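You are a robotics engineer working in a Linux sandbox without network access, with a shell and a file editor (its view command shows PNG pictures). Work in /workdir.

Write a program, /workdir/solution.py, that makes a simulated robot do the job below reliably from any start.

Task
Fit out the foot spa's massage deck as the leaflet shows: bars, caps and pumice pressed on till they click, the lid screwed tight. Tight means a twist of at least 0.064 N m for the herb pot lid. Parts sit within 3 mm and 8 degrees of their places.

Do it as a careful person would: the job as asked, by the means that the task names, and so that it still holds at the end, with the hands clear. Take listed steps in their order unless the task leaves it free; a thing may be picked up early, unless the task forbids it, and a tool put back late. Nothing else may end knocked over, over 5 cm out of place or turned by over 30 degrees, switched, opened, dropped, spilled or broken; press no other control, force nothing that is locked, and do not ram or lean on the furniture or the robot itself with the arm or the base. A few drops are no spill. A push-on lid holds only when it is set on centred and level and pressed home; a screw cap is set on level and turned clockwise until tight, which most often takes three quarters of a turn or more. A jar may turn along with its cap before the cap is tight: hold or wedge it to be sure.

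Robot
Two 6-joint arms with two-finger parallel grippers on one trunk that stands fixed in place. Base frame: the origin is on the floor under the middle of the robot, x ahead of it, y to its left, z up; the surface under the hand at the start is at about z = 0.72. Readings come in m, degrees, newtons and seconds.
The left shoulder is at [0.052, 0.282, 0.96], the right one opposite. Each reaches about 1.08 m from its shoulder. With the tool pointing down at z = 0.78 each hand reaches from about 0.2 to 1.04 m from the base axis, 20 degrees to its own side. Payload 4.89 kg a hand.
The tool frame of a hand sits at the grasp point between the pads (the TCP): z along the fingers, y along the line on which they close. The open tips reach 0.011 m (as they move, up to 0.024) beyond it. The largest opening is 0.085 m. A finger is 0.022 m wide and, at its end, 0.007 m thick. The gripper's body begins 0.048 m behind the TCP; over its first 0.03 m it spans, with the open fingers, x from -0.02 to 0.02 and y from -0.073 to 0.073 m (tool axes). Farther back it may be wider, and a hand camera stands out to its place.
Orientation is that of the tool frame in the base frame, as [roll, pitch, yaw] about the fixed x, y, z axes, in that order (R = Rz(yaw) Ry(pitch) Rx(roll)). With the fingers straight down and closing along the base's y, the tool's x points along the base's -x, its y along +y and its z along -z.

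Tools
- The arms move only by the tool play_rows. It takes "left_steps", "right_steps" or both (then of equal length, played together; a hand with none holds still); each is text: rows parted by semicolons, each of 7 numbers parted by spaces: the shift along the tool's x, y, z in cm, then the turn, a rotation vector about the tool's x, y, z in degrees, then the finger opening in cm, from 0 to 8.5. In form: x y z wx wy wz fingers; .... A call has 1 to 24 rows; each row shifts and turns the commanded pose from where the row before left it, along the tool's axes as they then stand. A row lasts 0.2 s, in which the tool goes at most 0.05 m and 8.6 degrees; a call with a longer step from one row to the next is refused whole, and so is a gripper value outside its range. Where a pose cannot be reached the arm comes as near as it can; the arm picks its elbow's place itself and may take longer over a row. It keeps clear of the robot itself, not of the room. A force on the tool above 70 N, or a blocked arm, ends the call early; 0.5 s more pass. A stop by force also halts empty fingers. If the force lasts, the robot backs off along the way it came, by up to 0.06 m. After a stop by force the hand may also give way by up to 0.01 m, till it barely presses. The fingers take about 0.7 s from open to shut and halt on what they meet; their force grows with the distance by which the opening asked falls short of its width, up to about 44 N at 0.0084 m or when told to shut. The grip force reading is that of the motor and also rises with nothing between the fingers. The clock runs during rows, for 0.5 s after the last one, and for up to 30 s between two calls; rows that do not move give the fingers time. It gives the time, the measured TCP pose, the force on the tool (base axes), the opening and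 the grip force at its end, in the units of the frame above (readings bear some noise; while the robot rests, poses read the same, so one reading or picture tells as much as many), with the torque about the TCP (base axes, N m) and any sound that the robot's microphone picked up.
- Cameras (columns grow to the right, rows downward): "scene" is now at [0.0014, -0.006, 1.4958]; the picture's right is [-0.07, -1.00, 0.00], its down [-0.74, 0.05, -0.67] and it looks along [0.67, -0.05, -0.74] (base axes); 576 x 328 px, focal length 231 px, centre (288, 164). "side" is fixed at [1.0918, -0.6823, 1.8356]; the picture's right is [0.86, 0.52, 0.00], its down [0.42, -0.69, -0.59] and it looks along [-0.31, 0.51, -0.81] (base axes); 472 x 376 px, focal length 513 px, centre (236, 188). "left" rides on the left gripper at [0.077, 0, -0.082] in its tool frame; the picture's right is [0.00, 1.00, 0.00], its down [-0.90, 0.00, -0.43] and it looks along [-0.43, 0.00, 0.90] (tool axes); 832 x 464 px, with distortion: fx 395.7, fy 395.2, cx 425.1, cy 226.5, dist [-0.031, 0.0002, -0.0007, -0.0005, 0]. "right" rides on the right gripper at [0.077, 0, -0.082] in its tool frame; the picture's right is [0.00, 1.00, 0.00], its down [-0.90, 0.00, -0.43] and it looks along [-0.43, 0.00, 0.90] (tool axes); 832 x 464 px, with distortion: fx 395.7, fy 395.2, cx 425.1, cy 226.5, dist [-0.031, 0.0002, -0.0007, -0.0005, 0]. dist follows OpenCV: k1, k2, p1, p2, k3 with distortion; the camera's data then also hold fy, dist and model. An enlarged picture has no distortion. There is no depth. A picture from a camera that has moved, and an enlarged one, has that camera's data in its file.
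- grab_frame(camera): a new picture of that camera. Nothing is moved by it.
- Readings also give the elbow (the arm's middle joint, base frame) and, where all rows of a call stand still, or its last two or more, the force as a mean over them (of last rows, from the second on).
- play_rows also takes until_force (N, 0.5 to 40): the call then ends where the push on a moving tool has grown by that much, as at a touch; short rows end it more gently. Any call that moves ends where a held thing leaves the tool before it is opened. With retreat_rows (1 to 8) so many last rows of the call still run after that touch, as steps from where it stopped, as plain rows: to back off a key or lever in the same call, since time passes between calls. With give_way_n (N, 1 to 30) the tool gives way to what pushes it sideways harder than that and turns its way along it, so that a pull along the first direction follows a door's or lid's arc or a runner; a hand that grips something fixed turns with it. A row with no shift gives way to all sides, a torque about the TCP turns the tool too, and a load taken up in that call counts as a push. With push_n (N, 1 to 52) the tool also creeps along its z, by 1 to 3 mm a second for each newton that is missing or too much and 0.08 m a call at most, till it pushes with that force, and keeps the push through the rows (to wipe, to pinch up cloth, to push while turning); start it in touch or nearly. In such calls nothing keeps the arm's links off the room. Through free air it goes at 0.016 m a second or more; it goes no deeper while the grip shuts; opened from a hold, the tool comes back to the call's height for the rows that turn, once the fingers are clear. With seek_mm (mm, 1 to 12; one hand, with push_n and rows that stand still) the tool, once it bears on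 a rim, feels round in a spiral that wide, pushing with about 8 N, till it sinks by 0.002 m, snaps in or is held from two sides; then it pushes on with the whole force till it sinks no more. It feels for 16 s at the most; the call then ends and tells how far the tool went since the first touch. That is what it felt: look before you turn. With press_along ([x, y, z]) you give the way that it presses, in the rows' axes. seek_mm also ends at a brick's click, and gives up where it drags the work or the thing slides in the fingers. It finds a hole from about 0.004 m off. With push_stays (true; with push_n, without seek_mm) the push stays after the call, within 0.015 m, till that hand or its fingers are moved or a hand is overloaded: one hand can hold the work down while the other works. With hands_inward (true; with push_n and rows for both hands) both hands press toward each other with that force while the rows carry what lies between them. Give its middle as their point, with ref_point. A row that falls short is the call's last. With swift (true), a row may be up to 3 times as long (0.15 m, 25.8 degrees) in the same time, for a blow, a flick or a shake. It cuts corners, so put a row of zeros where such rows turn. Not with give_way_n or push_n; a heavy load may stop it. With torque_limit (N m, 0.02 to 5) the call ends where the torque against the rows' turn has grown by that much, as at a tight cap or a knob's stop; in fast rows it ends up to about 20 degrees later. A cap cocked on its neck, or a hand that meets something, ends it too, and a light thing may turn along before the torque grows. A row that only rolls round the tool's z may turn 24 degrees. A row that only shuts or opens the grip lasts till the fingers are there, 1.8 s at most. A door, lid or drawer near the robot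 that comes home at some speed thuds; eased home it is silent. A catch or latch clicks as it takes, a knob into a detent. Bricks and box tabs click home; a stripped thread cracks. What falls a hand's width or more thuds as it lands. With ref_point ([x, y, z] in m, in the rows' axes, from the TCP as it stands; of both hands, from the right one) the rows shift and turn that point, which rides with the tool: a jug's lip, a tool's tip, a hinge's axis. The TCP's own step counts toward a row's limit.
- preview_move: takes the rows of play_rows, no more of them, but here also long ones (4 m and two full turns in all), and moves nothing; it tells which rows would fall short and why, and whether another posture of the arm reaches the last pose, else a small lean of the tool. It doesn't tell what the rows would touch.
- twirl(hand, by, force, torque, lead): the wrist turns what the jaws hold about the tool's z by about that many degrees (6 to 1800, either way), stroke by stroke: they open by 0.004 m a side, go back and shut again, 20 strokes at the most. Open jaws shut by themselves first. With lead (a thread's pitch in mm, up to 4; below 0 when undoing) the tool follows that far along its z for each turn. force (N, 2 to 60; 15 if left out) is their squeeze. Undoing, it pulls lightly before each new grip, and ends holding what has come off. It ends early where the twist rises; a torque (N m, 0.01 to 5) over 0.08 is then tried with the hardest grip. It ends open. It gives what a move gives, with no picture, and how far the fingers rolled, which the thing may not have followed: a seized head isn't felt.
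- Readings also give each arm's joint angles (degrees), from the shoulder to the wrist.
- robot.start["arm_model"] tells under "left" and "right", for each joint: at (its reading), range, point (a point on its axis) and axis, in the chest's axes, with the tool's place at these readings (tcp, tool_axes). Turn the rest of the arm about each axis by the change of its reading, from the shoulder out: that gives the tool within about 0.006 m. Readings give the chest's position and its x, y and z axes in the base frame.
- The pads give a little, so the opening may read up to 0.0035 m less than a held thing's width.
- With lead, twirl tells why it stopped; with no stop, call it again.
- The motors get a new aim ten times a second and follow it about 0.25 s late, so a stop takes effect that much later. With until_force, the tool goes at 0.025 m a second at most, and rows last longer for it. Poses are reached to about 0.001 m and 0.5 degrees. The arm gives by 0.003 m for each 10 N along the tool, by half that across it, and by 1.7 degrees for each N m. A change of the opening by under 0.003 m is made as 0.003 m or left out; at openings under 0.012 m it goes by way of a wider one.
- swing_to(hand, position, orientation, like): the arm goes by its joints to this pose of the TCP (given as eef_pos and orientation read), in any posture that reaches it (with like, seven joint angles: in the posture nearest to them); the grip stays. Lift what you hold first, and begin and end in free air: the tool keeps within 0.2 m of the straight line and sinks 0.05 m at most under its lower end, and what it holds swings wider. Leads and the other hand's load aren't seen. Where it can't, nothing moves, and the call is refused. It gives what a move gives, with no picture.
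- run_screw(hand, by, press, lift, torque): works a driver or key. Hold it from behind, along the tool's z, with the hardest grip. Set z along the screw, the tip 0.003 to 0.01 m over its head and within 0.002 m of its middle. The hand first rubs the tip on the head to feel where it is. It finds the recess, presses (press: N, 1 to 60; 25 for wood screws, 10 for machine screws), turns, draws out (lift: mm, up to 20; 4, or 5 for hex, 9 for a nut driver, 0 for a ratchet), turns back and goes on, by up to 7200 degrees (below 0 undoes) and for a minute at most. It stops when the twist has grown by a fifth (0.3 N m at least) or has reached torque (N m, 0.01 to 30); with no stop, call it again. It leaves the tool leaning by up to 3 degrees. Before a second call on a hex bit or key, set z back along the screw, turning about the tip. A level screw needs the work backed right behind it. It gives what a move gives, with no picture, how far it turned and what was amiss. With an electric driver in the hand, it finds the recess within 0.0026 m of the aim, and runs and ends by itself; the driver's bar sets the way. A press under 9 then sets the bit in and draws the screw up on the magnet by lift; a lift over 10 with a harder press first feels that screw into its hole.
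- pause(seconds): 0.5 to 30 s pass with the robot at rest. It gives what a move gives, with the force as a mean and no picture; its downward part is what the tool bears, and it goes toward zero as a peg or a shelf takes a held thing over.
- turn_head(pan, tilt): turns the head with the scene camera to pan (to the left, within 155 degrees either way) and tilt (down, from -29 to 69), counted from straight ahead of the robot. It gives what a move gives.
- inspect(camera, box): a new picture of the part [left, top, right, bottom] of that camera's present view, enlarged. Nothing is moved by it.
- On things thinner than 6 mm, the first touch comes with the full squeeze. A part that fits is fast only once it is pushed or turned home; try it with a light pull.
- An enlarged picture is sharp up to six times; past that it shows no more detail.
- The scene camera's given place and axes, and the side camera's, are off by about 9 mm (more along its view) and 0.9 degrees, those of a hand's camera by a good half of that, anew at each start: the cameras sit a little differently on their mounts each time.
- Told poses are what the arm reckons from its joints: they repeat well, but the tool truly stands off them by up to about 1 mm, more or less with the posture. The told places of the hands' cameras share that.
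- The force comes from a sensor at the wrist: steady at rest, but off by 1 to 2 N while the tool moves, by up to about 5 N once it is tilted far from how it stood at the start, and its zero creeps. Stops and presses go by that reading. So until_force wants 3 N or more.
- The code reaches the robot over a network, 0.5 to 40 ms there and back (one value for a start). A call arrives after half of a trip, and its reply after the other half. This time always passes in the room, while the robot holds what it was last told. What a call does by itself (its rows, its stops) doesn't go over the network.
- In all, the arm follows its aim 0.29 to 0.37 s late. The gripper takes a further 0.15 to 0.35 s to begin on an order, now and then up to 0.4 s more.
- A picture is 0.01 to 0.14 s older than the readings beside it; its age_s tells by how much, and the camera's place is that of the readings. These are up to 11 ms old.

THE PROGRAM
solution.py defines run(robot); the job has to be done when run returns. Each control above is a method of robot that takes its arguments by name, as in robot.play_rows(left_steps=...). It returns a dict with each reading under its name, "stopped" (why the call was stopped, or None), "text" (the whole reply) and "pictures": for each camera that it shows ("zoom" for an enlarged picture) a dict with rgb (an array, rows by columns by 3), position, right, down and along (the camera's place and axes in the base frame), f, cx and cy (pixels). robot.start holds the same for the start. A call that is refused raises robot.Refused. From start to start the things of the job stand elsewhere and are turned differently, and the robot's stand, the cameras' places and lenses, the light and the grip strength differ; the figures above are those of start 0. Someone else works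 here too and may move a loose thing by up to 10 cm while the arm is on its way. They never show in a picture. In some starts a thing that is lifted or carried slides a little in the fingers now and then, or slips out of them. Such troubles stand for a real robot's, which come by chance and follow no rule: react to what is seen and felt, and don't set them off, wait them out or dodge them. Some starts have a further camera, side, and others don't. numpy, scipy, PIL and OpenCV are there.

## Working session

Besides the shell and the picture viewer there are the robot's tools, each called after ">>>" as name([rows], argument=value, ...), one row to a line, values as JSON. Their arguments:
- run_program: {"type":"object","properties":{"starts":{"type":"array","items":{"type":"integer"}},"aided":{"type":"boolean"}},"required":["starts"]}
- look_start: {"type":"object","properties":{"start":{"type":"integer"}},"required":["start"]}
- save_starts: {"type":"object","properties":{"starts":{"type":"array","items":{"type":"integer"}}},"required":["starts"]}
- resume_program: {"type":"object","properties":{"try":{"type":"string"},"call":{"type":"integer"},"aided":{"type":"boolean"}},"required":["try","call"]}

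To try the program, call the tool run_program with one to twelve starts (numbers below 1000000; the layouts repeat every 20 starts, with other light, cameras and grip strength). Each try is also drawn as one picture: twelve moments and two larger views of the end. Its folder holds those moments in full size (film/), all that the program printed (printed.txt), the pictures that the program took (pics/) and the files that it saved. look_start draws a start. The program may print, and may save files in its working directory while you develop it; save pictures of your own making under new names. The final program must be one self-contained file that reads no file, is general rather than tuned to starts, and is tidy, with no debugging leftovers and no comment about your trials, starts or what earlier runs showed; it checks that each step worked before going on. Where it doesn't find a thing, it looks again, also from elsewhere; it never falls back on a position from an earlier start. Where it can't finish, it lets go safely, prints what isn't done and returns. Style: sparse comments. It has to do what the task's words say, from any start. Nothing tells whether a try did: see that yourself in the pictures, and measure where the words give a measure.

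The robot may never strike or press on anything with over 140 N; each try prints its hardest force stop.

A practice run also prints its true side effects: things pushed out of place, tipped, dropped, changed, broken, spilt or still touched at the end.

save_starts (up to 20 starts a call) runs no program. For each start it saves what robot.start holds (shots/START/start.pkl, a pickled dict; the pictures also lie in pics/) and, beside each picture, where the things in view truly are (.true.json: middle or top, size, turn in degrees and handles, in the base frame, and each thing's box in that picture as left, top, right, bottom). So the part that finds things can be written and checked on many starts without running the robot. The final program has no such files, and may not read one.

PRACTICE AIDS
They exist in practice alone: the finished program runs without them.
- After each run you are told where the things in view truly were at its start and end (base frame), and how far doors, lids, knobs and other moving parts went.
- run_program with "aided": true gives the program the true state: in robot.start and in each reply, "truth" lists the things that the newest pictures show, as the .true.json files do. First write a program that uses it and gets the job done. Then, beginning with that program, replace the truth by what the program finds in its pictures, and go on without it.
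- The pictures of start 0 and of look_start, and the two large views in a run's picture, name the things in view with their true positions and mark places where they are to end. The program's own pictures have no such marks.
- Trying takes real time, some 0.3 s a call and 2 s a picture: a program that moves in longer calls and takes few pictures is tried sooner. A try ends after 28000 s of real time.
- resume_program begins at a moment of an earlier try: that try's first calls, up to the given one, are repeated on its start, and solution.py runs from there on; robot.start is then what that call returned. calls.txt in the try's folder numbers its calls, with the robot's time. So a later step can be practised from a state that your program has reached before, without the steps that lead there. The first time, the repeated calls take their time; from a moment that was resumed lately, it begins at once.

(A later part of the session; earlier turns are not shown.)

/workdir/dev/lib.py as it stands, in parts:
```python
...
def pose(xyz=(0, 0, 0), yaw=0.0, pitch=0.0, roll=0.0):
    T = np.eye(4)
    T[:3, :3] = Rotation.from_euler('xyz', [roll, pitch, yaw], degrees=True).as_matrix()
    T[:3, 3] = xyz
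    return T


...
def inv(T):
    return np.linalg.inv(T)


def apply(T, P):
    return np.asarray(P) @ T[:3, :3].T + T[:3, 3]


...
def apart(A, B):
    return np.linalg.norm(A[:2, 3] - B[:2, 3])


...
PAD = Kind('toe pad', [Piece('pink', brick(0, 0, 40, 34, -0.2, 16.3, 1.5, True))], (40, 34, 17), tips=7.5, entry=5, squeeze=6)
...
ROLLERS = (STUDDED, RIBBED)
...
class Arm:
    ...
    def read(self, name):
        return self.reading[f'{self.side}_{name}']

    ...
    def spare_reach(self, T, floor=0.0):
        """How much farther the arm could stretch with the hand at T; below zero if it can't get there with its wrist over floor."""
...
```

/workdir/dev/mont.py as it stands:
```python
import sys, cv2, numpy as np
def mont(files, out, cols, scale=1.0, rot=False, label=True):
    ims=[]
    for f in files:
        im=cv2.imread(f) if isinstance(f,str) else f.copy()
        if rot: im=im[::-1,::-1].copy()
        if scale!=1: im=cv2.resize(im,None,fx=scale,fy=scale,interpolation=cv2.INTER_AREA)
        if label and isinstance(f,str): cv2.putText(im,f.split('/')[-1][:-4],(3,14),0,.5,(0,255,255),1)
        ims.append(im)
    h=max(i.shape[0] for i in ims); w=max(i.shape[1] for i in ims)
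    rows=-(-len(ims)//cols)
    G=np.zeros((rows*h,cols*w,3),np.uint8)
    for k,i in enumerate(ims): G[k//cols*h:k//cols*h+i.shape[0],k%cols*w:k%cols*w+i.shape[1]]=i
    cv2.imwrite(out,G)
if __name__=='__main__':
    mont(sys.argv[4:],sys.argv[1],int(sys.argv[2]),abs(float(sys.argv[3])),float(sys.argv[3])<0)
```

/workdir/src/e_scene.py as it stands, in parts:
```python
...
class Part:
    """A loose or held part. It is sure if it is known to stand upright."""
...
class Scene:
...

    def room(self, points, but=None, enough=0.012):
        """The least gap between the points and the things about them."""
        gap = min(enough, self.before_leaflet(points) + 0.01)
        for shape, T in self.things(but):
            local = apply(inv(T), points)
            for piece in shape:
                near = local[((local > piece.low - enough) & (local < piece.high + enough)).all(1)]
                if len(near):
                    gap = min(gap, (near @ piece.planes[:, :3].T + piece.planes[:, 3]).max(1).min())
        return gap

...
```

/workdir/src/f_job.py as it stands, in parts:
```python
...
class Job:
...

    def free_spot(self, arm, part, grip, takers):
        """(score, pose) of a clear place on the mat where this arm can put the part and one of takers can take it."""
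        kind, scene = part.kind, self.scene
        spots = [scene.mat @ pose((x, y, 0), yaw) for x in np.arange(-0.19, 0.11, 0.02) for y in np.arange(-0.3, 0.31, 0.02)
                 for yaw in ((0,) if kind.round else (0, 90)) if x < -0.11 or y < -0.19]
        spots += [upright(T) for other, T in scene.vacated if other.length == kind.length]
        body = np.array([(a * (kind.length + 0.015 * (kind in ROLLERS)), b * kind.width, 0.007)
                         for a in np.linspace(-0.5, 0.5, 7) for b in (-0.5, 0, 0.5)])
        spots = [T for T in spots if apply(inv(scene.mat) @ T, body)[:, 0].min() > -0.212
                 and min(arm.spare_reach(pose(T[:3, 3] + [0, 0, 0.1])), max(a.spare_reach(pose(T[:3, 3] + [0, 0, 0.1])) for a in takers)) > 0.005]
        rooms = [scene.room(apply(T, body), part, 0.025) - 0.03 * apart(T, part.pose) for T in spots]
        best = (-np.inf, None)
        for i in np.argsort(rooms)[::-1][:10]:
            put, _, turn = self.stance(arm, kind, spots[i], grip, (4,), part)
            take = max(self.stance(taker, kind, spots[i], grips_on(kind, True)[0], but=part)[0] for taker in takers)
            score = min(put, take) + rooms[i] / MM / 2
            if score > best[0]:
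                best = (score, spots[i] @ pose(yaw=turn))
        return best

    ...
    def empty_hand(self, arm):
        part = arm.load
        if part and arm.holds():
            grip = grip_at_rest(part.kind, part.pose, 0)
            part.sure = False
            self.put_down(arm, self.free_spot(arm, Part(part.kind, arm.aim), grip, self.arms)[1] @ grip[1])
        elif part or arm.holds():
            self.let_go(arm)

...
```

View /workdir/pics/m1.png

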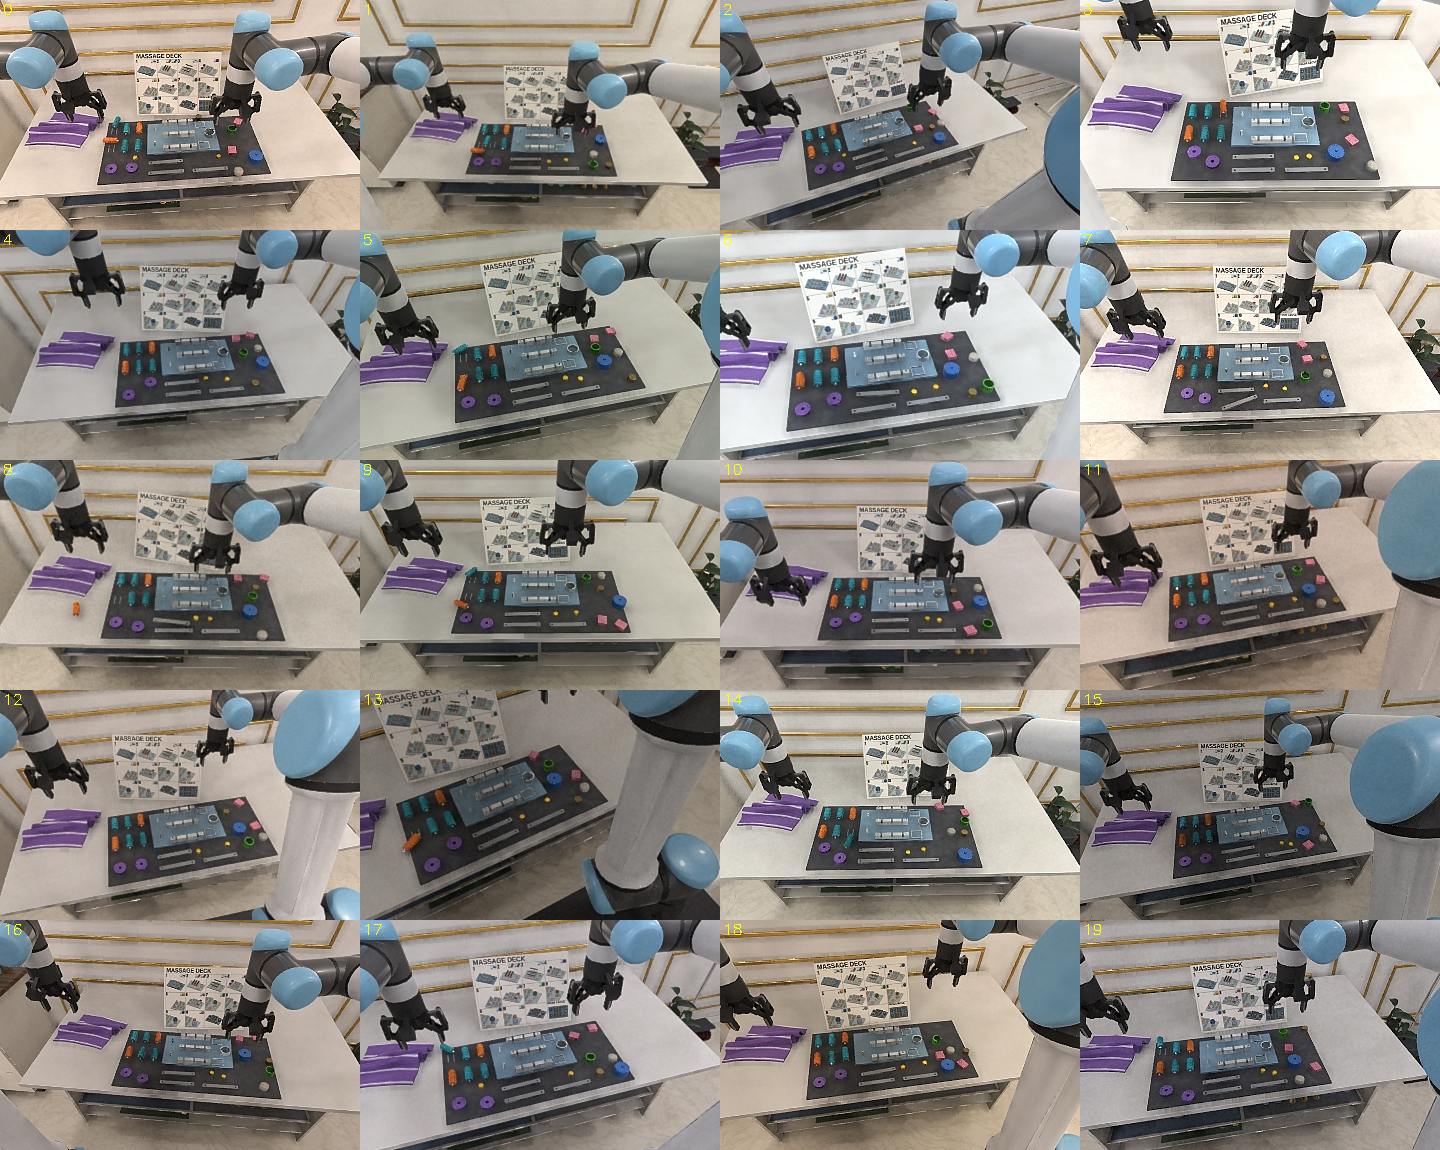

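```bash
cd /workdir; cat > dev/edit.py <<'EOF'
def sub(path, pairs):
    s = open(path).read()
    for a, b in pairs:
        if isinstance(a, tuple):
            i = s.index(a[0]); j = s.index(a[1], i) if a[1] else len(s)
            s = s[:i] + b + s[j:]
            continue
        assert s.count(a) == 1, (path, a, s.count(a))
        s = s.replace(a, b)
    open(path, 'w').write(s)
EOF
python3 - <<'EOF'
import sys; sys.path.insert(0,'dev')
from edit import sub
sub('src/e_scene.py', [("    def room(self", '''    def within_mat(self, points):
        """How far the points keep from the mat's edges."""
        x, y, _ = apply(inv(self.mat), points).T
        return np.minimum(0.18 - np.abs(x + 0.04), 0.34 - np.abs(y)).min()

    def room(self''')])
sub('src/f_job.py', [(("    def free_spot(self", "        best = (-np.inf, None)"), '''    def free_spot(self, arm, part, grip, takers):
        """(score, pose) of a clear place on the mat where this arm can put the part and one of takers can take it."""
        kind, scene = part.kind, self.scene
        yaws = (0,) if kind.round else (45, 135) if kind is PAD else (0, 90)
        spots = [scene.mat @ pose((x, y, 0), yaw) for x in np.arange(-0.19, 0.11, 0.02) for y in np.arange(-0.3, 0.31, 0.02)
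                 for yaw in yaws if x < -0.11 or y < -0.19]
        spots += [T for other, T in scene.vacated if other.length == kind.length]
        body = np.array([(a * (kind.length + 0.015 * (kind in ROLLERS)), b * kind.width, 0.007)
                         for a in np.linspace(-0.5, 0.5, 7) for b in (-0.5, 0, 0.5)])

        def reaches(arm, T):
            return arm.spare_reach(pose(T[:3, 3] + [0, 0, 0.1])) > 0.005

        spots = [T for T in spots if scene.within_mat(apply(T, body)) > 0.008 and reaches(arm, T) and any(reaches(a, T) for a in takers)]
        rooms = [min(scene.room(apply(T, body), part, 0.025), scene.within_mat(apply(T, body)) * (1 if part.sure else 0.5))
                 - 0.03 * apart(T, part.pose) for T in spots]
'''), ("Part(part.kind, arm.aim), grip", "Part(part.kind, arm.aim, False), grip")])
EOF
python3 build.py && python3 dev/t_right.py 2>&1 | sed -E 's/\| -?0\.0 /| /g' | grep -E "^62.*(pad|pumice)" ; python3 build.py dev/p_flip.py
```

```text
62 pumice (0, 0, 180) right (828.4 -299.3 753.7 | -30.0 3.0) 38 -> (669.5 -243.7 754.6 | 68.0 -15.0) tilt 82 2.3s
62 pumice (0, 90, 0) right (835.6 -299.0 762.5 | 0.0 0.0) 38 -> (687.7 -219.7 763.6 | -30.0 -0.0) tilt 60 1.5s
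62 pumice (0, -90, 0) right (828.4 -299.0 760.6 | -30.0 0.0) 38 -> (686.9 -243.0 747.3 | 60.0 -15.0) tilt 0 1.7s
62 pumice (80, 90, 0) right (836.7 -291.9 760.6 | -30.0 -99.0) 38 -> (686.9 -243.0 747.7 | 60.0 -15.0) tilt 1 1.6s
62 pumice (30, 20, 0) right (835.6 -299.0 760.4 | 0.0 30.0) 38 -> (690.0 -219.7 753.7 | -20.0 -0.0) tilt 0 2.2s
62 toe pad (0, 0, 180) left (570.9 -246.4 753.5 | -30.0 -102.0) 40 -> (627.2 -247.4 751.7 | 68.0 45.0) tilt 82 0.5s
62 toe pad (0, 90, 0) left (562.2 -251.8 762.0 | -30.0 -12.0) 34 -> (624.0 -250.6 745.3 | 60.0 45.0) tilt 0 0.5s
62 toe pad (0, -90, 0) right (581.3 -255.8 757.6 | 55.0 -12.0) 34 -> (609.6 -264.9 752.3 | -30.0 45.0) tilt 5 0.6s
62 toe pad (80, 90, 0) left (569.4 -253.3 763.9 | 0.0 69.0) 34 -> (624.6 -250.0 750.1 | 68.0 45.0) tilt 22 0.5s
62 toe pad (30, 20, 0) left (569.4 -253.3 758.5 | 0.0 18.0) 34 -> (618.5 -256.1 751.8 | 20.0 45.0) tilt 0 0.5s
```

>>> run_program(starts=[1,2,3,4])

```text
start 1: the program ran to its end; ended at 427 s after 161 calls; force stops 0; side effects: none; picture: runs/012_start1/film.png
truly, at the start (base frame, m): ribbed roller middle [0.865, 0.305, 0.741], turned -90.0 degrees; studded roller middle [0.865, 0.185, 0.741], turned -90.0 degrees; ribbed roller middle [0.865, 0.245, 0.741], turned -90.0 degrees; ribbed roller middle [0.772, 0.275, 0.741], turned -93.0 degrees; studded roller middle [0.703, 0.31, 0.741], turned -4.0 degrees; ribbed roller middle [0.755, 0.185, 0.741], turned -90.0 degrees; heel disc middle [0.635, 0.29, 0.734], turned -83.0 degrees; toe pad middle [0.866, -0.239, 0.736], turned 83.0 degrees; heel disc middle [0.635, 0.205, 0.734], turned -89.0 degrees; toe pad middle [0.906, -0.301, 0.736], turned 110.0 degrees; herb basket middle [0.615, -0.252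, 0.743], turned 105.0 degrees; pressed herb block middle [0.619, -0.327, 0.74], turned -29.0 degrees; keeper bar middle [0.655, 0.065, 0.733], turned -89.0 degrees; keeper bar middle [0.602, 0.065, 0.733], turned -89.0 degrees; keeper bar middle [0.602, -0.115, 0.733], turned -89.0 degrees; disc cap middle [0.644, -0.047, 0.735], turned -137.0 degrees
truly, at the end (base frame, m): ribbed roller middle [0.865, 0.305, 0.741], turned -90.0 degrees; studded roller middle [0.865, 0.185, 0.741], turned -90.0 degrees; ribbed roller middle [0.865, 0.245, 0.741], turned -90.0 degrees; ribbed roller middle [0.772, 0.275, 0.741], turned -93.0 degrees; studded roller middle [0.703, 0.31, 0.741], turned -4.0 degrees; ribbed roller middle [0.755, 0.185, 0.741], turned -90.0 degrees; heel disc middle [0.635, 0.29, 0.734], turned -83.0 degrees; toe pad middle [0.866, -0.239, 0.736], turned 83.0 degrees; heel disc middle [0.635, 0.205, 0.734], turned -89.0 degrees; toe pad middle [0.906, -0.301, 0.736], turned 110.0 degrees; herb basket middle [0.615, -0.252, 0.743], turned 105.0 degrees; pressed herb block middle [0.619, -0.327, 0.74], turned -29.0 degrees; keeper bar middle [0.655, 0.065, 0.733], turned -89.0 degrees; keeper bar middle [0.602, 0.065, 0.733], turned -89.0 degrees; keeper bar middle [0.602, -0.115, 0.733], turned -89.0 degrees; disc cap middle [0.645, -0.06, 0.735], turned -114.0 degrees

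start 2: the program ran to its end; ended at 476 s after 183 calls; force stops 0; side effects: none; picture: runs/012_start2/film.png
truly, at the start (base frame, m): ribbed roller middle [0.815, 0.105, 0.741], turned -90.0 degrees; studded roller middle [0.825, -0.015, 0.741], turned -94.0 degrees; ribbed roller middle [0.815, 0.045, 0.741], turned -90.0 degrees; ribbed roller middle [0.705, 0.045, 0.741], turned -90.0 degrees; studded roller middle [0.705, 0.105, 0.741], turned -90.0 degrees; ribbed roller middle [0.705, -0.015, 0.741], turned -90.0 degrees; heel disc middle [0.598, 0.079, 0.734], turned 110.0 degrees; toe pad middle [0.676, -0.416, 0.736], turned 88.0 degrees; heel disc middle [0.585, 0.005, 0.734], turned -89.0 degrees; toe pad middle [0.766, -0.541, 0.736], turned -155.0 degrees; herb basket middle [0.834, -0.437, 0.743], turned 93.0 degrees; pressed herb block middle [0.654, -0.48, 0.74], turned 85.0 degrees; keeper bar middle [0.605, -0.135, 0.733], turned -89.0 degrees; keeper bar middle [0.552, -0.135, 0.733], turned -89.0 degrees; keeper bar middle [0.552, -0.315, 0.733], turned -89.0 degrees; disc cap middle [0.639, -0.03, 0.735], turned -100.0 degrees
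truly, at the end (base frame, m): ribbed roller middle [0.815, 0.105, 0.741], turned -90.0 degrees; studded roller middle [0.825, -0.015, 0.741], turned -94.0 degrees; ribbed roller middle [0.815, 0.045, 0.741], turned -90.0 degrees; ribbed roller middle [0.705, 0.045, 0.741], turned -90.0 degrees; studded roller middle [0.705, 0.105, 0.741], turned -90.0 degrees; ribbed roller middle [0.705, -0.015, 0.741], turned -90.0 degrees; heel disc middle [0.598, 0.079, 0.734], turned 110.0 degrees; toe pad middle [0.676, -0.416, 0.736], turned 88.0 degrees; heel disc middle [0.586, 0.0, 0.752], turned -90.0 degrees; toe pad middle [0.766, -0.541, 0.736], turned -155.0 degrees; herb basket middle [0.834, -0.437, 0.743], turned 93.0 degrees; pressed herb block middle [0.655, -0.481, 0.74], turned 146.0 degrees; keeper bar middle [0.605, -0.135, 0.733], turned -89.0 degrees; keeper bar middle [0.552, -0.135, 0.733], turned -89.0 degrees; keeper bar middle [0.552, -0.315, 0.733], turned -89.0 degrees; disc cap middle [0.639, -0.03, 0.735], turned -100.0 degrees

start 3: the program ran to its end; ended at 536 s after 215 calls; force stops 0; side effects: none; picture: runs/012_start3/film.png
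truly, at the start (base frame, m): ribbed roller middle [0.665, 0.255, 0.741], turned -90.0 degrees; studded roller middle [0.692, 0.137, 0.741], turned -84.0 degrees; ribbed roller middle [0.665, 0.195, 0.741], turned -90.0 degrees; ribbed roller middle [0.555, 0.195, 0.741], turned -90.0 degrees; studded roller middle [0.555, 0.255, 0.741], turned -90.0 degrees; ribbed roller middle [0.555, 0.135, 0.741], turned -90.0 degrees; heel disc middle [0.476, 0.223, 0.734], turned -83.0 degrees; toe pad middle [0.522, -0.343, 0.736], turned -148.0 degrees; heel disc middle [0.435, 0.155, 0.734], turned -89.0 degrees; toe pad middle [0.681, -0.347, 0.736], turned 7.0 degrees; herb basket middle [0.679, -0.268, 0.743], turned -151.0 degrees; pressed herb block middle [0.617, -0.336, 0.74], turned 109.0 degrees; keeper bar middle [0.455, 0.015, 0.733], turned -89.0 degrees; keeper bar middle [0.402, 0.015, 0.733], turned -89.0 degrees; keeper bar middle [0.402, -0.165, 0.733], turned -89.0 degrees; disc cap middle [0.449, -0.135, 0.735], turned -161.0 degrees
truly, at the end (base frame, m): ribbed roller middle [0.665, 0.255, 0.741], turned -90.0 degrees; studded roller middle [0.692, 0.137, 0.741], turned -84.0 degrees; ribbed roller middle [0.665, 0.195, 0.741], turned -90.0 degrees; ribbed roller middle [0.555, 0.195, 0.741], turned -90.0 degrees; studded roller middle [0.555, 0.255, 0.741], turned -90.0 degrees; ribbed roller middle [0.555, 0.135, 0.741], turned -90.0 degrees; heel disc middle [0.476, 0.223, 0.734], turned -83.0 degrees; toe pad middle [0.531, -0.305, 0.736], turned 136.0 degrees; heel disc middle [0.435, 0.155, 0.734], turned -89.0 degrees; toe pad middle [0.681, -0.347, 0.736], turned 7.0 degrees; herb basket middle [0.665, -0.27, 0.743], turned -158.0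 degrees; pressed herb block middle [0.617, -0.336, 0.74], turned 109.0 degrees; keeper bar middle [0.455, 0.015, 0.733], turned -89.0 degrees; keeper bar middle [0.402, 0.015, 0.733], turned -89.0 degrees; keeper bar middle [0.402, -0.165, 0.733], turned -89.0 degrees; disc cap middle [0.449, -0.135, 0.735], turned -161.0 degrees

start 4: the program ran to its end; ended at 460 s after 179 calls; force stops 0; side effects: none; picture: runs/012_start4/film.png
truly, at the start (base frame, m): ribbed roller middle [0.715, 0.155, 0.741], turned -90.0 degrees; studded roller middle [0.715, 0.035, 0.741], turned -90.0 degrees; ribbed roller middle [0.715, 0.095, 0.741], turned -90.0 degrees; ribbed roller middle [0.605, 0.095, 0.741], turned -90.0 degrees; studded roller middle [0.605, 0.155, 0.741], turned -90.0 degrees; ribbed roller middle [0.605, 0.035, 0.741], turned -90.0 degrees; heel disc middle [0.465, 0.135, 0.734], turned -27.0 degrees; toe pad middle [0.746, -0.381, 0.736], turned 82.0 degrees; heel disc middle [0.519, 0.046, 0.734], turned 157.0 degrees; toe pad middle [0.759, -0.458, 0.736], turned -116.0 degrees; herb basket middle [0.635, -0.385, 0.743], turned -86.0 degrees; pressed herb block middle [0.468, -0.39, 0.74], turned -117.0 degrees; keeper bar middle [0.505, -0.085, 0.733], turned -89.0 degrees; keeper bar middle [0.452, -0.085, 0.733], turned -89.0 degrees; keeper bar middle [0.452, -0.265, 0.733], turned -89.0 degrees; disc cap middle [0.519, -0.19, 0.735], turned 178.0 degrees
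truly, at the end (base frame, m): ribbed roller middle [0.715, 0.155, 0.741], turned -90.0 degrees; studded roller middle [0.715, 0.035, 0.741], turned -90.0 degrees; ribbed roller middle [0.715, 0.095, 0.741], turned -90.0 degrees; ribbed roller middle [0.605, 0.095, 0.741], turned -90.0 degrees; studded roller middle [0.605, 0.155, 0.741], turned -90.0 degrees; ribbed roller middle [0.605, 0.035, 0.741], turned -90.0 degrees; heel disc middle [0.465, 0.135, 0.734], turned -27.0 degrees; toe pad middle [0.746, -0.381, 0.736], turned 82.0 degrees; heel disc middle [0.519, 0.046, 0.734], turned 157.0 degrees; toe pad middle [0.759, -0.458, 0.736], turned -116.0 degrees; herb basket middle [0.635, -0.385, 0.743], turned -86.0 degrees; pressed herb block middle [0.468, -0.39, 0.74], turned -117.0 degrees; keeper bar middle [0.505, -0.085, 0.733], turned -89.0 degrees; keeper bar middle [0.452, -0.085, 0.733], turned -89.0 degrees; keeper bar middle [0.452, -0.265, 0.733], turned -89.0 degrees; disc cap middle [0.519, -0.19, 0.735], turned 178.0 degrees
```

```bash
cd /workdir; for s in 1 2 3 4; do echo "--- $s"; grep -vE "touch$|load|survey|mount" runs/012_start$s/log.txt | sed -E 's/ T\[[^]]*\]//; s/\| -?0\.0 /| /g; s/\.[0-9]([ )])/\1/g; s/^\[ *[0-9]+ c[0-9]+ //' | cut -c1-150; done
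```

```text
--- 1
#10] examine disc cap (643 -46 736 | 0 0) (644 -46 735 | 0 0) m1.00 s1.00 r0.14 (643 -46 733 | -178 -1 180) tilt 178
#10] LABEL disc cap up
#10] == right left disc cap (635 -46 754 | -30 -6) w 17 wanted 150 -> (644 -40 746 | 60 90) 22.3
#10]   grip F[-0 -0  1.4] w18 g21 17.9
#10]   put (644 -40 746 | 60 90) at 3 F[-2.  -1 -0.1] w18 g21
#13] examine disc cap (644 -59 738 | 0 0) (646 -59 736 | 0 0) m0.99 s1.00 r0.10 (644 -58 738 | -0 89 90) tilt 90
#13] LABEL disc cap true up [-0.01  1.    0.01]
#13] == right left disc cap (644 -66 755 | -30 90) w 18 wanted 60 -> (644 -42 744 | 60 90) 22.4
#13]   grip F[ 1.  -0  1.2] w18 g17 18.1
#13]   put (644 -42 744 | 60 90) at 5 F[-2 -2  0.6] w18 g17
#16] examine disc cap (644 -59 736 | 0 0) (643 -57 739 | 0 0) m1.00 s1.00 r0.08 (644 -58 736 | 178 -0 0) tilt 178
#16] LABEL disc cap true up [-0. -0. -1.]
#16] == right left disc cap (636 -58 754 | -30 6) w 17 wanted 150 -> (644 -40 745 | 60 90) 22.5
#16]   grip F[-0 -0  3.5] w18 g18 17.9
#16]   put (644 -40 745 | 60 90) at 4 F[-1 -1 -0.1] w18 g17
#19] examine disc cap (644 -59 738 | 0 0) (644 -58 737 | 0 0) m0.99 s1.00 r0.10 (643 -59 738 | -1 85 -88) tilt 85
#19] LABEL disc cap true up [ 0.05 -1.    0.08]
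#19] == right left disc cap (643 -67 754 | -30 93) w 18 wanted 55 -> (644 -43 745 | 55 90) 22.4
#19]   grip F[1 0 4.1] w18 g17 18.0
#19]   put (644 -43 745 | 55 90) at 6 F[-2.  -1  0.4] w18 g17
#22] examine disc cap (644 -59 736 | 0 0) (645 -60 735 | 0 0) m0.99 s1.00 r0.07 (644 -60 736 | 0 -0) tilt 1
#22] LABEL disc cap true up [0. 0. 1.]
#26] examine pumice (694 -269 740 | 0 0) (753 -260 741 | 0 0) m0.99 s0.88 r0.10 (755 -260 739 | 0 0 44) tilt 1
#26] LABEL pumice up
#26] == right right pumice (756 -267 754 | -30 102) w 38 wanted 150 -> (755 -249 754 | 68 -45) 19.5
#26]   grip F[1 0 0.7] w37 g17 38.0
#26]   put (755 -249 754 | 68 -45) at 13 F[ 2 -0  0.4] w37 g18
#29] examine pumice (744 -239 749 | 0 0) (759 -252 747 | 0 0) m0.99 s1.00 r0.07 (759 -252 738 | 179 0 -90) tilt 179
#29] LABEL pumice true up [-0. -0. -1.]
#29] == right right pumice (752 -249 754 | -30 -27) w 37 wanted 150 -> (755 -249 754 | 68 -45) 19.5
#29]   grip F[ 0  1.  -0.1] w37 g17 37.9
#29]   put (755 -249 754 | 68 -45) at 10 F[ 1 -0  0.6] w37 g17
#32] examine pumice (744 -239 749 | 0 0) (721 -217 746 | 0 0) m1.00 s1.00 r0.15 (722 -216 747 | 0 1 0) tilt 2
#32] LABEL pumice true up [0. 0. 1.]
--- 2
#10] examine heel disc (585 3 734 | 0 0) (584 4 737 | 0 0) m0.98 s1.00 r0.11 (585 4 735 | -0 -0 -44) tilt 1
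#10] LABEL heel disc up
#10] == right left heel disc (578 4 752 | -30 3) w 47 wanted 150 -> (607 -7 757 | 68 45) 17.2
#10]   grip F[0 0 2.8] w47 g25 47.9
#10]   put (607 -7 757 | 68 45) at 12 F[ 3 -1  0. ] w47 g25
#13] examine heel disc (594 -20 752 | 0 0) (591 -21 754 | 0 0) m0.97 s1.00 r0.09 (592 -23 752 | -164 89 -117) tilt 90
#13] LABEL heel disc true up [ 0.68  0.74 -0.  ]
#13] == right left heel disc (588 -28 763 | -30 48) w 48 wanted 60 -> (585 -0 741 | 59 0) 17.1
#13]   grip F[0 0 0.3] w47 g22 48.1
#13]   put (585 -0 741 | 59 0) at 15 F[ 3 -1  0.3] w47 g22
#16] examine heel disc (574 -0 735 | 0 0) (574 -1 736 | 0 0) m1.00 s1.00 r0.09 (574 -1 735 | -0 -0 -90) tilt 0
#16] LABEL heel disc true up [-0. -0. -1.]
#16] == right left heel disc (568 -1 752 | -30 3) w 47 wanted 150 -> (590 8 756 | 68 30) 17.2
#16]   grip F[-0  0  0.6] w47 g22 47.9
#16]   put (590 8 756 | 68 30) at 13 F[ 2 -2  1.6] w47 g21
#19] examine heel disc (574 -0 752 | 0 0) (570 1 757 | 0 0) m0.94 s1.00 r0.09 (570 1 752 | 136 89 -19) tilt 90
#19] LABEL heel disc true up [-0.91 -0.41 -0.  ]
#19] == right left heel disc (564 -1 763 | -30 24) w 48 wanted 60 -> (585 -0 741 | 60 0) 17.4
#19]   grip F[-0  0  0.2] w47 g22 48.1
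#19]    ~ stopped in row 1 (left hand): the held thing left the tool; the commanded pose is now the measured one
#19] SETBACK the left arm was stopped on its way
#23] examine herb block (654 -480 740 | 0 0) (654 -480 743 | 0 0) m0.99 s1.00 r0.12 (654 -480 740 | 0 -0 -0) tilt 0
#23] LABEL herb block up
#23] == right right herb block (646 -480 754 | -30 3) w 28 wanted 150 -> (670 -480 749 | 68 0) 22.3
#23]   grip F[-0 -1  0.6] w27 g17 28.0
#23]   put (670 -480 749 | 68 0) at -1 F[ 2  3 -1.8] w27 g18
#26] examine herb block (655 -480 744 | 0 0) (654 -481 743 | 0 0) m0.99 s1.00 r0.06 (653 -481 742 | -99 88 80) tilt 90
#26] LABEL herb block true up [1.   0.01 0.  ]
#26] == right right herb block (645 -481 755 | -30 0) w 28 wanted 60 -> (669 -480 748 | 60 0) 22.4
#26]   grip F[-0 -0  0.5] w27 g17 28.1
#26]   put (669 -480 748 | 60 0) at 1 F[ 2  2 -0.9] w27 g9
#29] examine herb block (655 -480 740 | 0 0) (654 -481 744 | 0 0) m0.99 s1.00 r0.11 (654 -481 740 | -0 -0 45) tilt 1
#29] LABEL herb block true up [-0. -0. -1.]
#29] == right right herb block (652 -488 754 | -30 72) w 28 wanted 150 -> (670 -480 749 | 68 0) 22.3
#29]   grip F[ 0  0.  -0.8] w27 g12 28.0
#29]   put (670 -480 749 | 68 0) at -0 F[ 2  3 -1. ] w27 g19
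#32] examine herb block (655 -480 744 | 0 0) (653 -482 743 | 0 0) m0.99 s1.00 r0.10 (651 -482 742 | 95 86 -83) tilt 90
#32] LABEL herb block true up [-1.   -0.02 -0.01]
#32] == right right herb block (644 -482 755 | -30 0) w 28 wanted 60 -> (669 -480 748 | 60 0) 22.4
#32]   grip F[ 0 -1.   0.2] w27 g18 28.3
#32]   put (669 -480 748 | 60 0) at 1 F[ 1  3 -0.8] w27 g8
#35] examine herb block (655 -480 740 | 0 0) (655 -481 744 | 0 0) m0.98 s1.00 r0.09 (654 -481 740 | -0 -0 45) tilt 0
#35] LABEL herb block true up [0. 0. 1.]
--- 3
#10] examine toe pad (522 -343 736 | 0 0) (521 -343 737 | 0 30) m1.00 s1.00 r0.07 (521 -343 736 | 0 -0 31) tilt 0
#10] LABEL toe pad up
#10] == right left toe pad (515 -347 753 | -30 33) w 34 wanted 150 -> (537 -298 755 | 60 45) 22.5
#10]   grip F[0.  1.  4.1] w33 g19 34.8
#10]   put (537 -298 755 | 60 45) at 2 F[0 0 1.8] w33 g16
#13] examine toe pad (525 -310 748 | 0 0) (523 -313 753 | 0 120) m0.98 s1.00 r0.13 (523 -312 747 | 20 89 -113) tilt 90
#13] LABEL toe pad true up [ 0.69  0.72 -0.  ]
#13] == right left toe pad (517 -317 760 | -30 45) w 34 wanted 60 -> (574 -301 744 | 59 45) 20.6
#13]   grip F[-0 -0  0.6] w33 g19 34.3
#13]   put (574 -301 744 | 59 45) at 4 F[0 2 1. ] w33 g19
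#16] examine toe pad (565 -310 737 | 0 0) (565 -310 738 | 0 45) m1.00 s1.00 r0.08 (565 -310 736 | 0 0 44) tilt 0
#16] LABEL toe pad true up [-0. -0. -1.]
#16] == right left toe pad (565 -310 753 | 0 45) w 34 wanted 180 -> (555 -300 757 | 60 45) 22.7
#16]   grip F[0 0 0.8] w33 g20 34.1
#16]   put (555 -300 757 | 60 45) at 1 F[0 2 1.7] w33 g20
#19] examine toe pad (545 -310 748 | 0 0) (532 -323 739 | 0 45) m1.00 s1.00 r0.09 (532 -324 736 | 0 0 45) tilt 0
#19] LABEL toe pad true up [-0.01 -0.   -1.  ]
#19] == right left toe pad (527 -319 752 | -30 -45) w 40 wanted 150 -> (537 -298 752 | 60 45) 22.8
#19]   grip F[0 1 2.3] w38 g20 40.1
#19]   put (537 -298 752 | 60 45) at 5 F[0 1 0.7] w38 g19
#22] examine toe pad (525 -310 745 | 0 0) (525 -310 746 | 0 120) m0.98 s1.00 r0.11 (526 -310 744 | 90 -0 135) tilt 90
#22] LABEL toe pad true up [-0.71 -0.71  0.  ]
#22] == right left toe pad (526 -310 758 | 0 45) w 40 wanted 90 -> (534 -301 750 | 60 45) 22.9
#22]   grip F[-0  0  1.3] w38 g20 40.1
#22]   put (534 -301 750 | 60 45) at 5 F[0 1 1.5] w38 g19
#25] examine toe pad (525 -310 743 | 0 0) (531 -305 737 | 0 135) m0.99 s1.00 r0.07 (530 -305 736 | -0 -0 135) tilt 0
#25] LABEL toe pad true up [0. 0. 1.]
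#25] off aim (-2 0 -1 | 0 0 0)
#29] examine herb basket (678 -268 743 | 0 0) (678 -267 757 | 0 0) m0.99 s1.00 r0.06 (678 -268 743 | -0 -0 0) tilt 0
#29] LABEL herb basket up
#29] == right right herb basket (672 -271 756 | -30 27) w 38 wanted 150 -> (674 -279 755 | 68 -44) 22.7
#29]   grip F[ 1.  -0  0.6] w39 g20 38.9
#29]   put (674 -279 755 | 68 -44) at 0 F[ 1 -0  0.5] w39 g20
#32] examine herb basket (665 -269 749 | 0 0) (661 -269 748 | 0 0) m0.98 s1.00 r0.09 (661 -269 748 | 0 89 -45) tilt 90
#32] LABEL herb basket true up [ 0  -0.71  0.01]
#32] == right right herb basket (656 -264 760 | -30 -45) w 39 wanted 60 -> (674 -278 750 | 60 -44) 22.8
#32]   grip F[ 1  0 -0.4] w38 g20 39.1
#32]   put (674 -278 750 | 60 -44) at -0 F[ 1 -0  1.3] w38 g20
#35] examine herb basket (665 -269 743 | 0 0) (665 -270 755 | 0 0) m0.99 s1.00 r0.10 (665 -270 742 | 0 0 0) tilt 0
#35] LABEL herb basket true up [-0. -0. -1.]
#35] == right right herb basket (658 -272 756 | -30 12) w 38 wanted 150 -> (674 -279 755 | 68 -44) 22.9
#35]   grip F[ 1 -1  0. ] w39 g20 38.9
#35]   put (674 -279 755 | 68 -44) at -0 F[ 1.  -1  1.3] w39 g20
#38] examine herb basket (665 -269 749 | 0 0) (661 -266 750 | 0 0) m0.96 s1.00 r0.20 (661 -266 747 | 89 -45) tilt 90
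#38] LABEL herb basket true up [-0.71  0.71 -0.01]
#38] == right right herb basket (656 -261 760 | -30 -45) w 39 wanted 60 -> (674 -278 750 | 60 -44) 22.9
#38]   grip F[ 1  1 -0.7] w38 g20 39.0
#38]   put (674 -278 750 | 60 -44) at 0 F[ 0 -1  0.5] w38 g20
#41] examine herb basket (665 -269 743 | 0 0) (663 -270 757 | 0 0) m0.99 s1.00 r0.05 (664 -269 743 | 0 -0 89) tilt 0
#41] LABEL herb basket true up [0. 0. 1.]
--- 4
#11] examine lid (572 -455 745 | 0 0) (571 -453 759 | 0 0) m1.00 s1.00 r0.15 (571 -453 745 | -0 0 -45) tilt 0
#11] LABEL lid up
#11] == right right lid (565 -454 754 | -30 3) w 55 wanted 150 -> (567 -410 762 | 68 0) 22.8
#11]   grip F[-0 -0  0.1] w56 g19 55.9
#11]   put (567 -410 762 | 68 0) at -1 F[-0  0 -1.5] w56 g18
#14] examine lid (556 -410 758 | 0 0) (553 -411 762 | 0 0) m0.95 s1.00 r0.11 (553 -412 756 | 179 89 -179) tilt 90
#14] LABEL lid true up [ 1.    0.02 -0.01]
#14] == right right lid (547 -412 766 | -30 0) w 56 wanted 60 -> (566 -410 750 | 59 0) 23.3
#14]   grip F[ 0.  -0  0. ] w56 g18 56.6
#14]   put (566 -410 750 | 59 0) at 7 F[-0  0 -1.1] w56 g18
#17] examine lid (556 -410 744 | 0 0) (549 -410 762 | 0 0) m1.00 s1.00 r0.12 (555 -410 753 | 0 0 0) tilt 0
#17] LABEL lid true up [-0. -0. -1.]
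#17] == right right lid (549 -410 763 | -30 3) w 55 wanted 150 -> (567 -410 762 | 68 0) 23.5
#17]   grip F[0 0 0.7] w56 g19 55.9
#17]   put (567 -410 762 | 68 0) at -0 F[-1.   0 -1.5] w56 g19
#20] examine lid (556 -410 758 | 0 0) (550 -408 763 | 0 0) m1.00 s1.00 r0.10 (550 -409 756 | -0 89 -179) tilt 90
#20] LABEL lid true up [-1.   -0.01  0.01]
#20] == right right lid (544 -409 766 | -30 0) w 56 wanted 60 -> (566 -410 750 | 59 0) 23.3
#20]   grip F[ 0.  -0 -0.1] w55 g19 56.3
#20]   put (566 -410 750 | 59 0) at 0 F[ 0.   0 -1.6] w55 g18
#23] examine lid (556 -410 744 | 0 0) (556 -410 759 | 0 0) m1.00 s1.00 r0.15 (555 -410 744 | -0 0 -0) tilt 1
#23] LABEL lid true up [0. 0. 1.]
#26] examine disc cap (504 -280 735 | 0 0) (505 -280 732 | 0 0) m1.00 s1.00 r0.10 (504 -279 735 | 0 -0 -0) tilt 0
#26] LABEL disc cap up
#26] == right right disc cap (497 -280 754 | -30 6) w 17 wanted 150 -> (495 -251 743 | 68 90) 21.5
#26]   grip F[0 0 3.5] w18 g18 17.9
#26]   put (495 -251 743 | 68 90) at 12 F[-4.  -0  3.7] w18 g18
#29] examine disc cap (495 -270 738 | 0 0) (493 -273 738 | 0 0) m1.00 s1.00 r0.12 (494 -272 737 | -0 85 90) tilt 86
#29] LABEL disc cap true up [-0.02  1.    0.07]
#29] == right right disc cap (494 -280 753 | -30 90) w 18 wanted 64 -> (495 -253 742 | 64 90) 22.4
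#29]   grip F[1.  0 2.3] w18 g18 18.2
#29]   put (495 -253 742 | 64 90) at 6 F[-0  0.  -1.7] w18 g18
#32] examine disc cap (495 -270 735 | 0 0) (496 -272 736 | 0 0) m1.00 s1.00 r0.09 (495 -272 735 | -179 0 -0) tilt 179
#32] LABEL disc cap true up [-0. -0. -1.]
#32] == right right disc cap (487 -272 754 | -30 6) w 17 wanted 150 -> (495 -251 743 | 68 90) 21.7
#32]   grip F[0 0 3.1] w18 g19 17.9
#32]   put (495 -251 743 | 68 90) at 11 F[-2 -0 -1. ] w18 g19
#35] examine disc cap (495 -270 738 | 0 0) (503 -289 736 | 0 0) m1.00 s1.00 r0.13 (503 -289 735 | 178 -0 180) tilt 179
#35] LABEL disc cap true up [0. 0. 1.]
```

```bash
cd /workdir; for s in 1 2 4; do echo "--- $s"; grep -B1 " put " runs/012_start$s/log.txt | grep -v "^--" | sed -E 's/^\[ *[0-9]+ //' | cut -c1-140; done; grep -n "" runs/012_start2/calls.txt | sed -n 28,36p | cut -c1-260
```

```text
--- 1
c36 #10]    ~ stopped in row 11 (left hand): touch
c36 #10]   put (644.6 -40.4 746.0 | 0.0 60.0 90.0) at 3.9 F[-2.  -1.4 -0.1] T[ 0.01 -0.14  0.29] w18.5 g21
c58 #13]    ~ stopped in row 10 (left hand): touch
c58 #13]   put (644.6 -42.4 744.0 | -0.0 60.5 90.0) at 5.9 F[-2.1 -2.6  0.6] T[ 0.07 -0.12  0.31] w18.0 g17
c79 #16]    ~ stopped in row 10 (left hand): touch
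c79 #16]   put (644.6 -40.4 745.9 | 0.0 60.0 90.0) at 4.4 F[-1.9 -1.2 -0.1] T[-0.05 -0.16  0.32] w18.0 g17
c100 #19]    ~ stopped in row 10 (left hand): touch
c100 #19]   put (644.6 -43.7 745.3 | 0.0 55.3 90.0) at 6.1 F[-2.  -1.3  0.4] T[ 0.   -0.15  0.24] w18.5 g17
c132 #26]    ~ stopped in row 3 (right hand): touch
c132 #26]   put (755.3 -249.8 754.2 | -0.0 68.0 -45.0) at 13.2 F[ 2.3 -0.4  0.4] T[-0.08  0.1   0.17] w37.9 g18
c151 #29]    ~ stopped in row 5 (right hand): touch
c151 #29]   put (755.3 -249.8 754.2 | -0.0 68.0 -45.0) at 10.2 F[ 1.9 -0.2  0.6] T[-0.1   0.05  0.15] w37.7 g17
--- 2
c35 #10]    ~ stopped in row 4 (left hand): touch
c35 #10]   put (607.3 -7.9 757.0 | 0.0 68.0 45.2) at 12.8 F[ 3.6 -1.5  0. ] T[ 0.15  0.18 -0.48] w47.9 g25
c55 #13]    ~ stopped in row 14 (left hand): touch
c55 #13]   put (585.7 -0.8 741.6 | -0.0 59.9 0.2) at 15.1 F[ 3.3 -1.7  0.3] T[ 0.14  0.19 -0.2 ] w47.6 g22
c74 #16]    ~ stopped in row 4 (left hand): touch
c74 #16]   put (590.1 8.3 756.9 | -0.0 68.0 30.2) at 13.9 F[ 2.3 -2.3  1.6] T[ 0.23  0.04 -0.46] w47.6 g21
c112 #23]    ~ stopped in row 14 (right hand): touch
c112 #23]   put (670.5 -480.5 749.7 | 0.0 68.0 0.2) at -1.8 F[ 2.8  3.5 -1.8] T[-0.19  0.24  0.47] w27.6 g18
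c132 #26]    ~ stopped in row 13 (right hand): touch
c132 #26]   put (669.1 -480.5 748.3 | -0.0 60.2 0.2) at 1.2 F[ 2.8  2.9 -0.9] T[-0.22  0.32  0.41] w27.6 g9
c152 #29]    ~ stopped in row 12 (right hand): touch
c152 #29]   put (670.5 -480.5 749.7 | 0.0 68.0 0.2) at -0.2 F[ 2.4  3.6 -1. ] T[-0.19  0.19  0.46] w27.6 g19
c172 #32]    ~ stopped in row 12 (right hand): touch
c172 #32]   put (669.1 -480.5 748.4 | 0.0 60.4 0.2) at 1.2 F[ 1.7  3.4 -0.8] T[-0.25  0.24  0.42] w27.6 g8
--- 4
c38 #11]    ~ stopped in row 13 (right hand): touch
c38 #11]   put (567.0 -410.5 762.5 | -0.0 68.0 0.3) at -1.0 F[-0.7  0.8 -1.5] T[0.15 0.3  0.16] w56.0 g18
c59 #14]    ~ stopped in row 7 (right hand): touch
c59 #14]   put (566.1 -410.5 750.6 | -0.0 59.6 0.3) at 7.6 F[-0.9  0.9 -1.1] T[0.09 0.19 0.15] w56.0 g18
c78 #17]    ~ stopped in row 12 (right hand): touch
c78 #17]   put (567.0 -410.5 762.5 | -0.0 68.0 0.3) at -0.7 F[-1.   0.9 -1.5] T[0.14 0.25 0.15] w56.0 g19
c99 #20]    ~ stopped in row 12 (right hand): touch
c99 #20]   put (566.2 -410.5 750.4 | 0.0 59.5 0.3) at 0.2 F[ 0.   0.4 -1.6] T[0.13 0.23 0.1 ] w55.5 g18
c126 #26]    ~ stopped in row 4 (right hand): touch
c126 #26]   put (495.4 -251.2 743.3 | 0.0 68.0 90.3) at 12.1 F[-4.  -0.3  3.7] T[ 0.45 -0.18  0.59] w18.5 g18
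c147 #29]    ~ stopped in row 9 (right hand): touch
c147 #29]   put (495.5 -253.6 742.1 | 0.0 64.1 90.3) at 6.6 F[-0.9  0.  -1.7] T[-0.05 -0.12  0.33] w18.5 g18
c168 #32]    ~ stopped in row 4 (right hand): touch
c168 #32]   put (495.4 -251.2 743.3 | 0.0 68.0 90.3) at 11.7 F[-2.2 -0.1 -1. ] T[-0.02 -0.12  0.46] w18.0 g19
28:28 83.5 s play_rows
29:29 85.2 s play_rows
30:30 86.7 s play_rows
31:31 88.8 s play_rows
32:32 91.3 s play_rows
33:33 95.2 s play_rows
34:34 98.7 s play_rows
35:35 100.0 s play_rows
36:36 102.2 s play_rows
```

```bash
cd /workdir; ls runs/012_start2/film runs/012_start2 | tr '\n' ' '; python3 - <<'EOF'
import sys,glob,cv2; sys.path.insert(0,'dev')
from mont import mont
fs=sorted(glob.glob('runs/012_start2/film/*'))
print(cv2.imread(fs[0]).shape)
EOF
```

```text
runs/012_start2: calls.txt film film.png kept.pkl log.txt pics printed.txt solution.py  runs/012_start2/film: 00_0s.png 01_31s.png 02_64s.png 03_89s.png 04_122s.png 05_146s.png 06_188s.png 07_227s.png 08_290s.png 09_344s.png 10_427s.png 11_476s.png (400, 640, 3)
```

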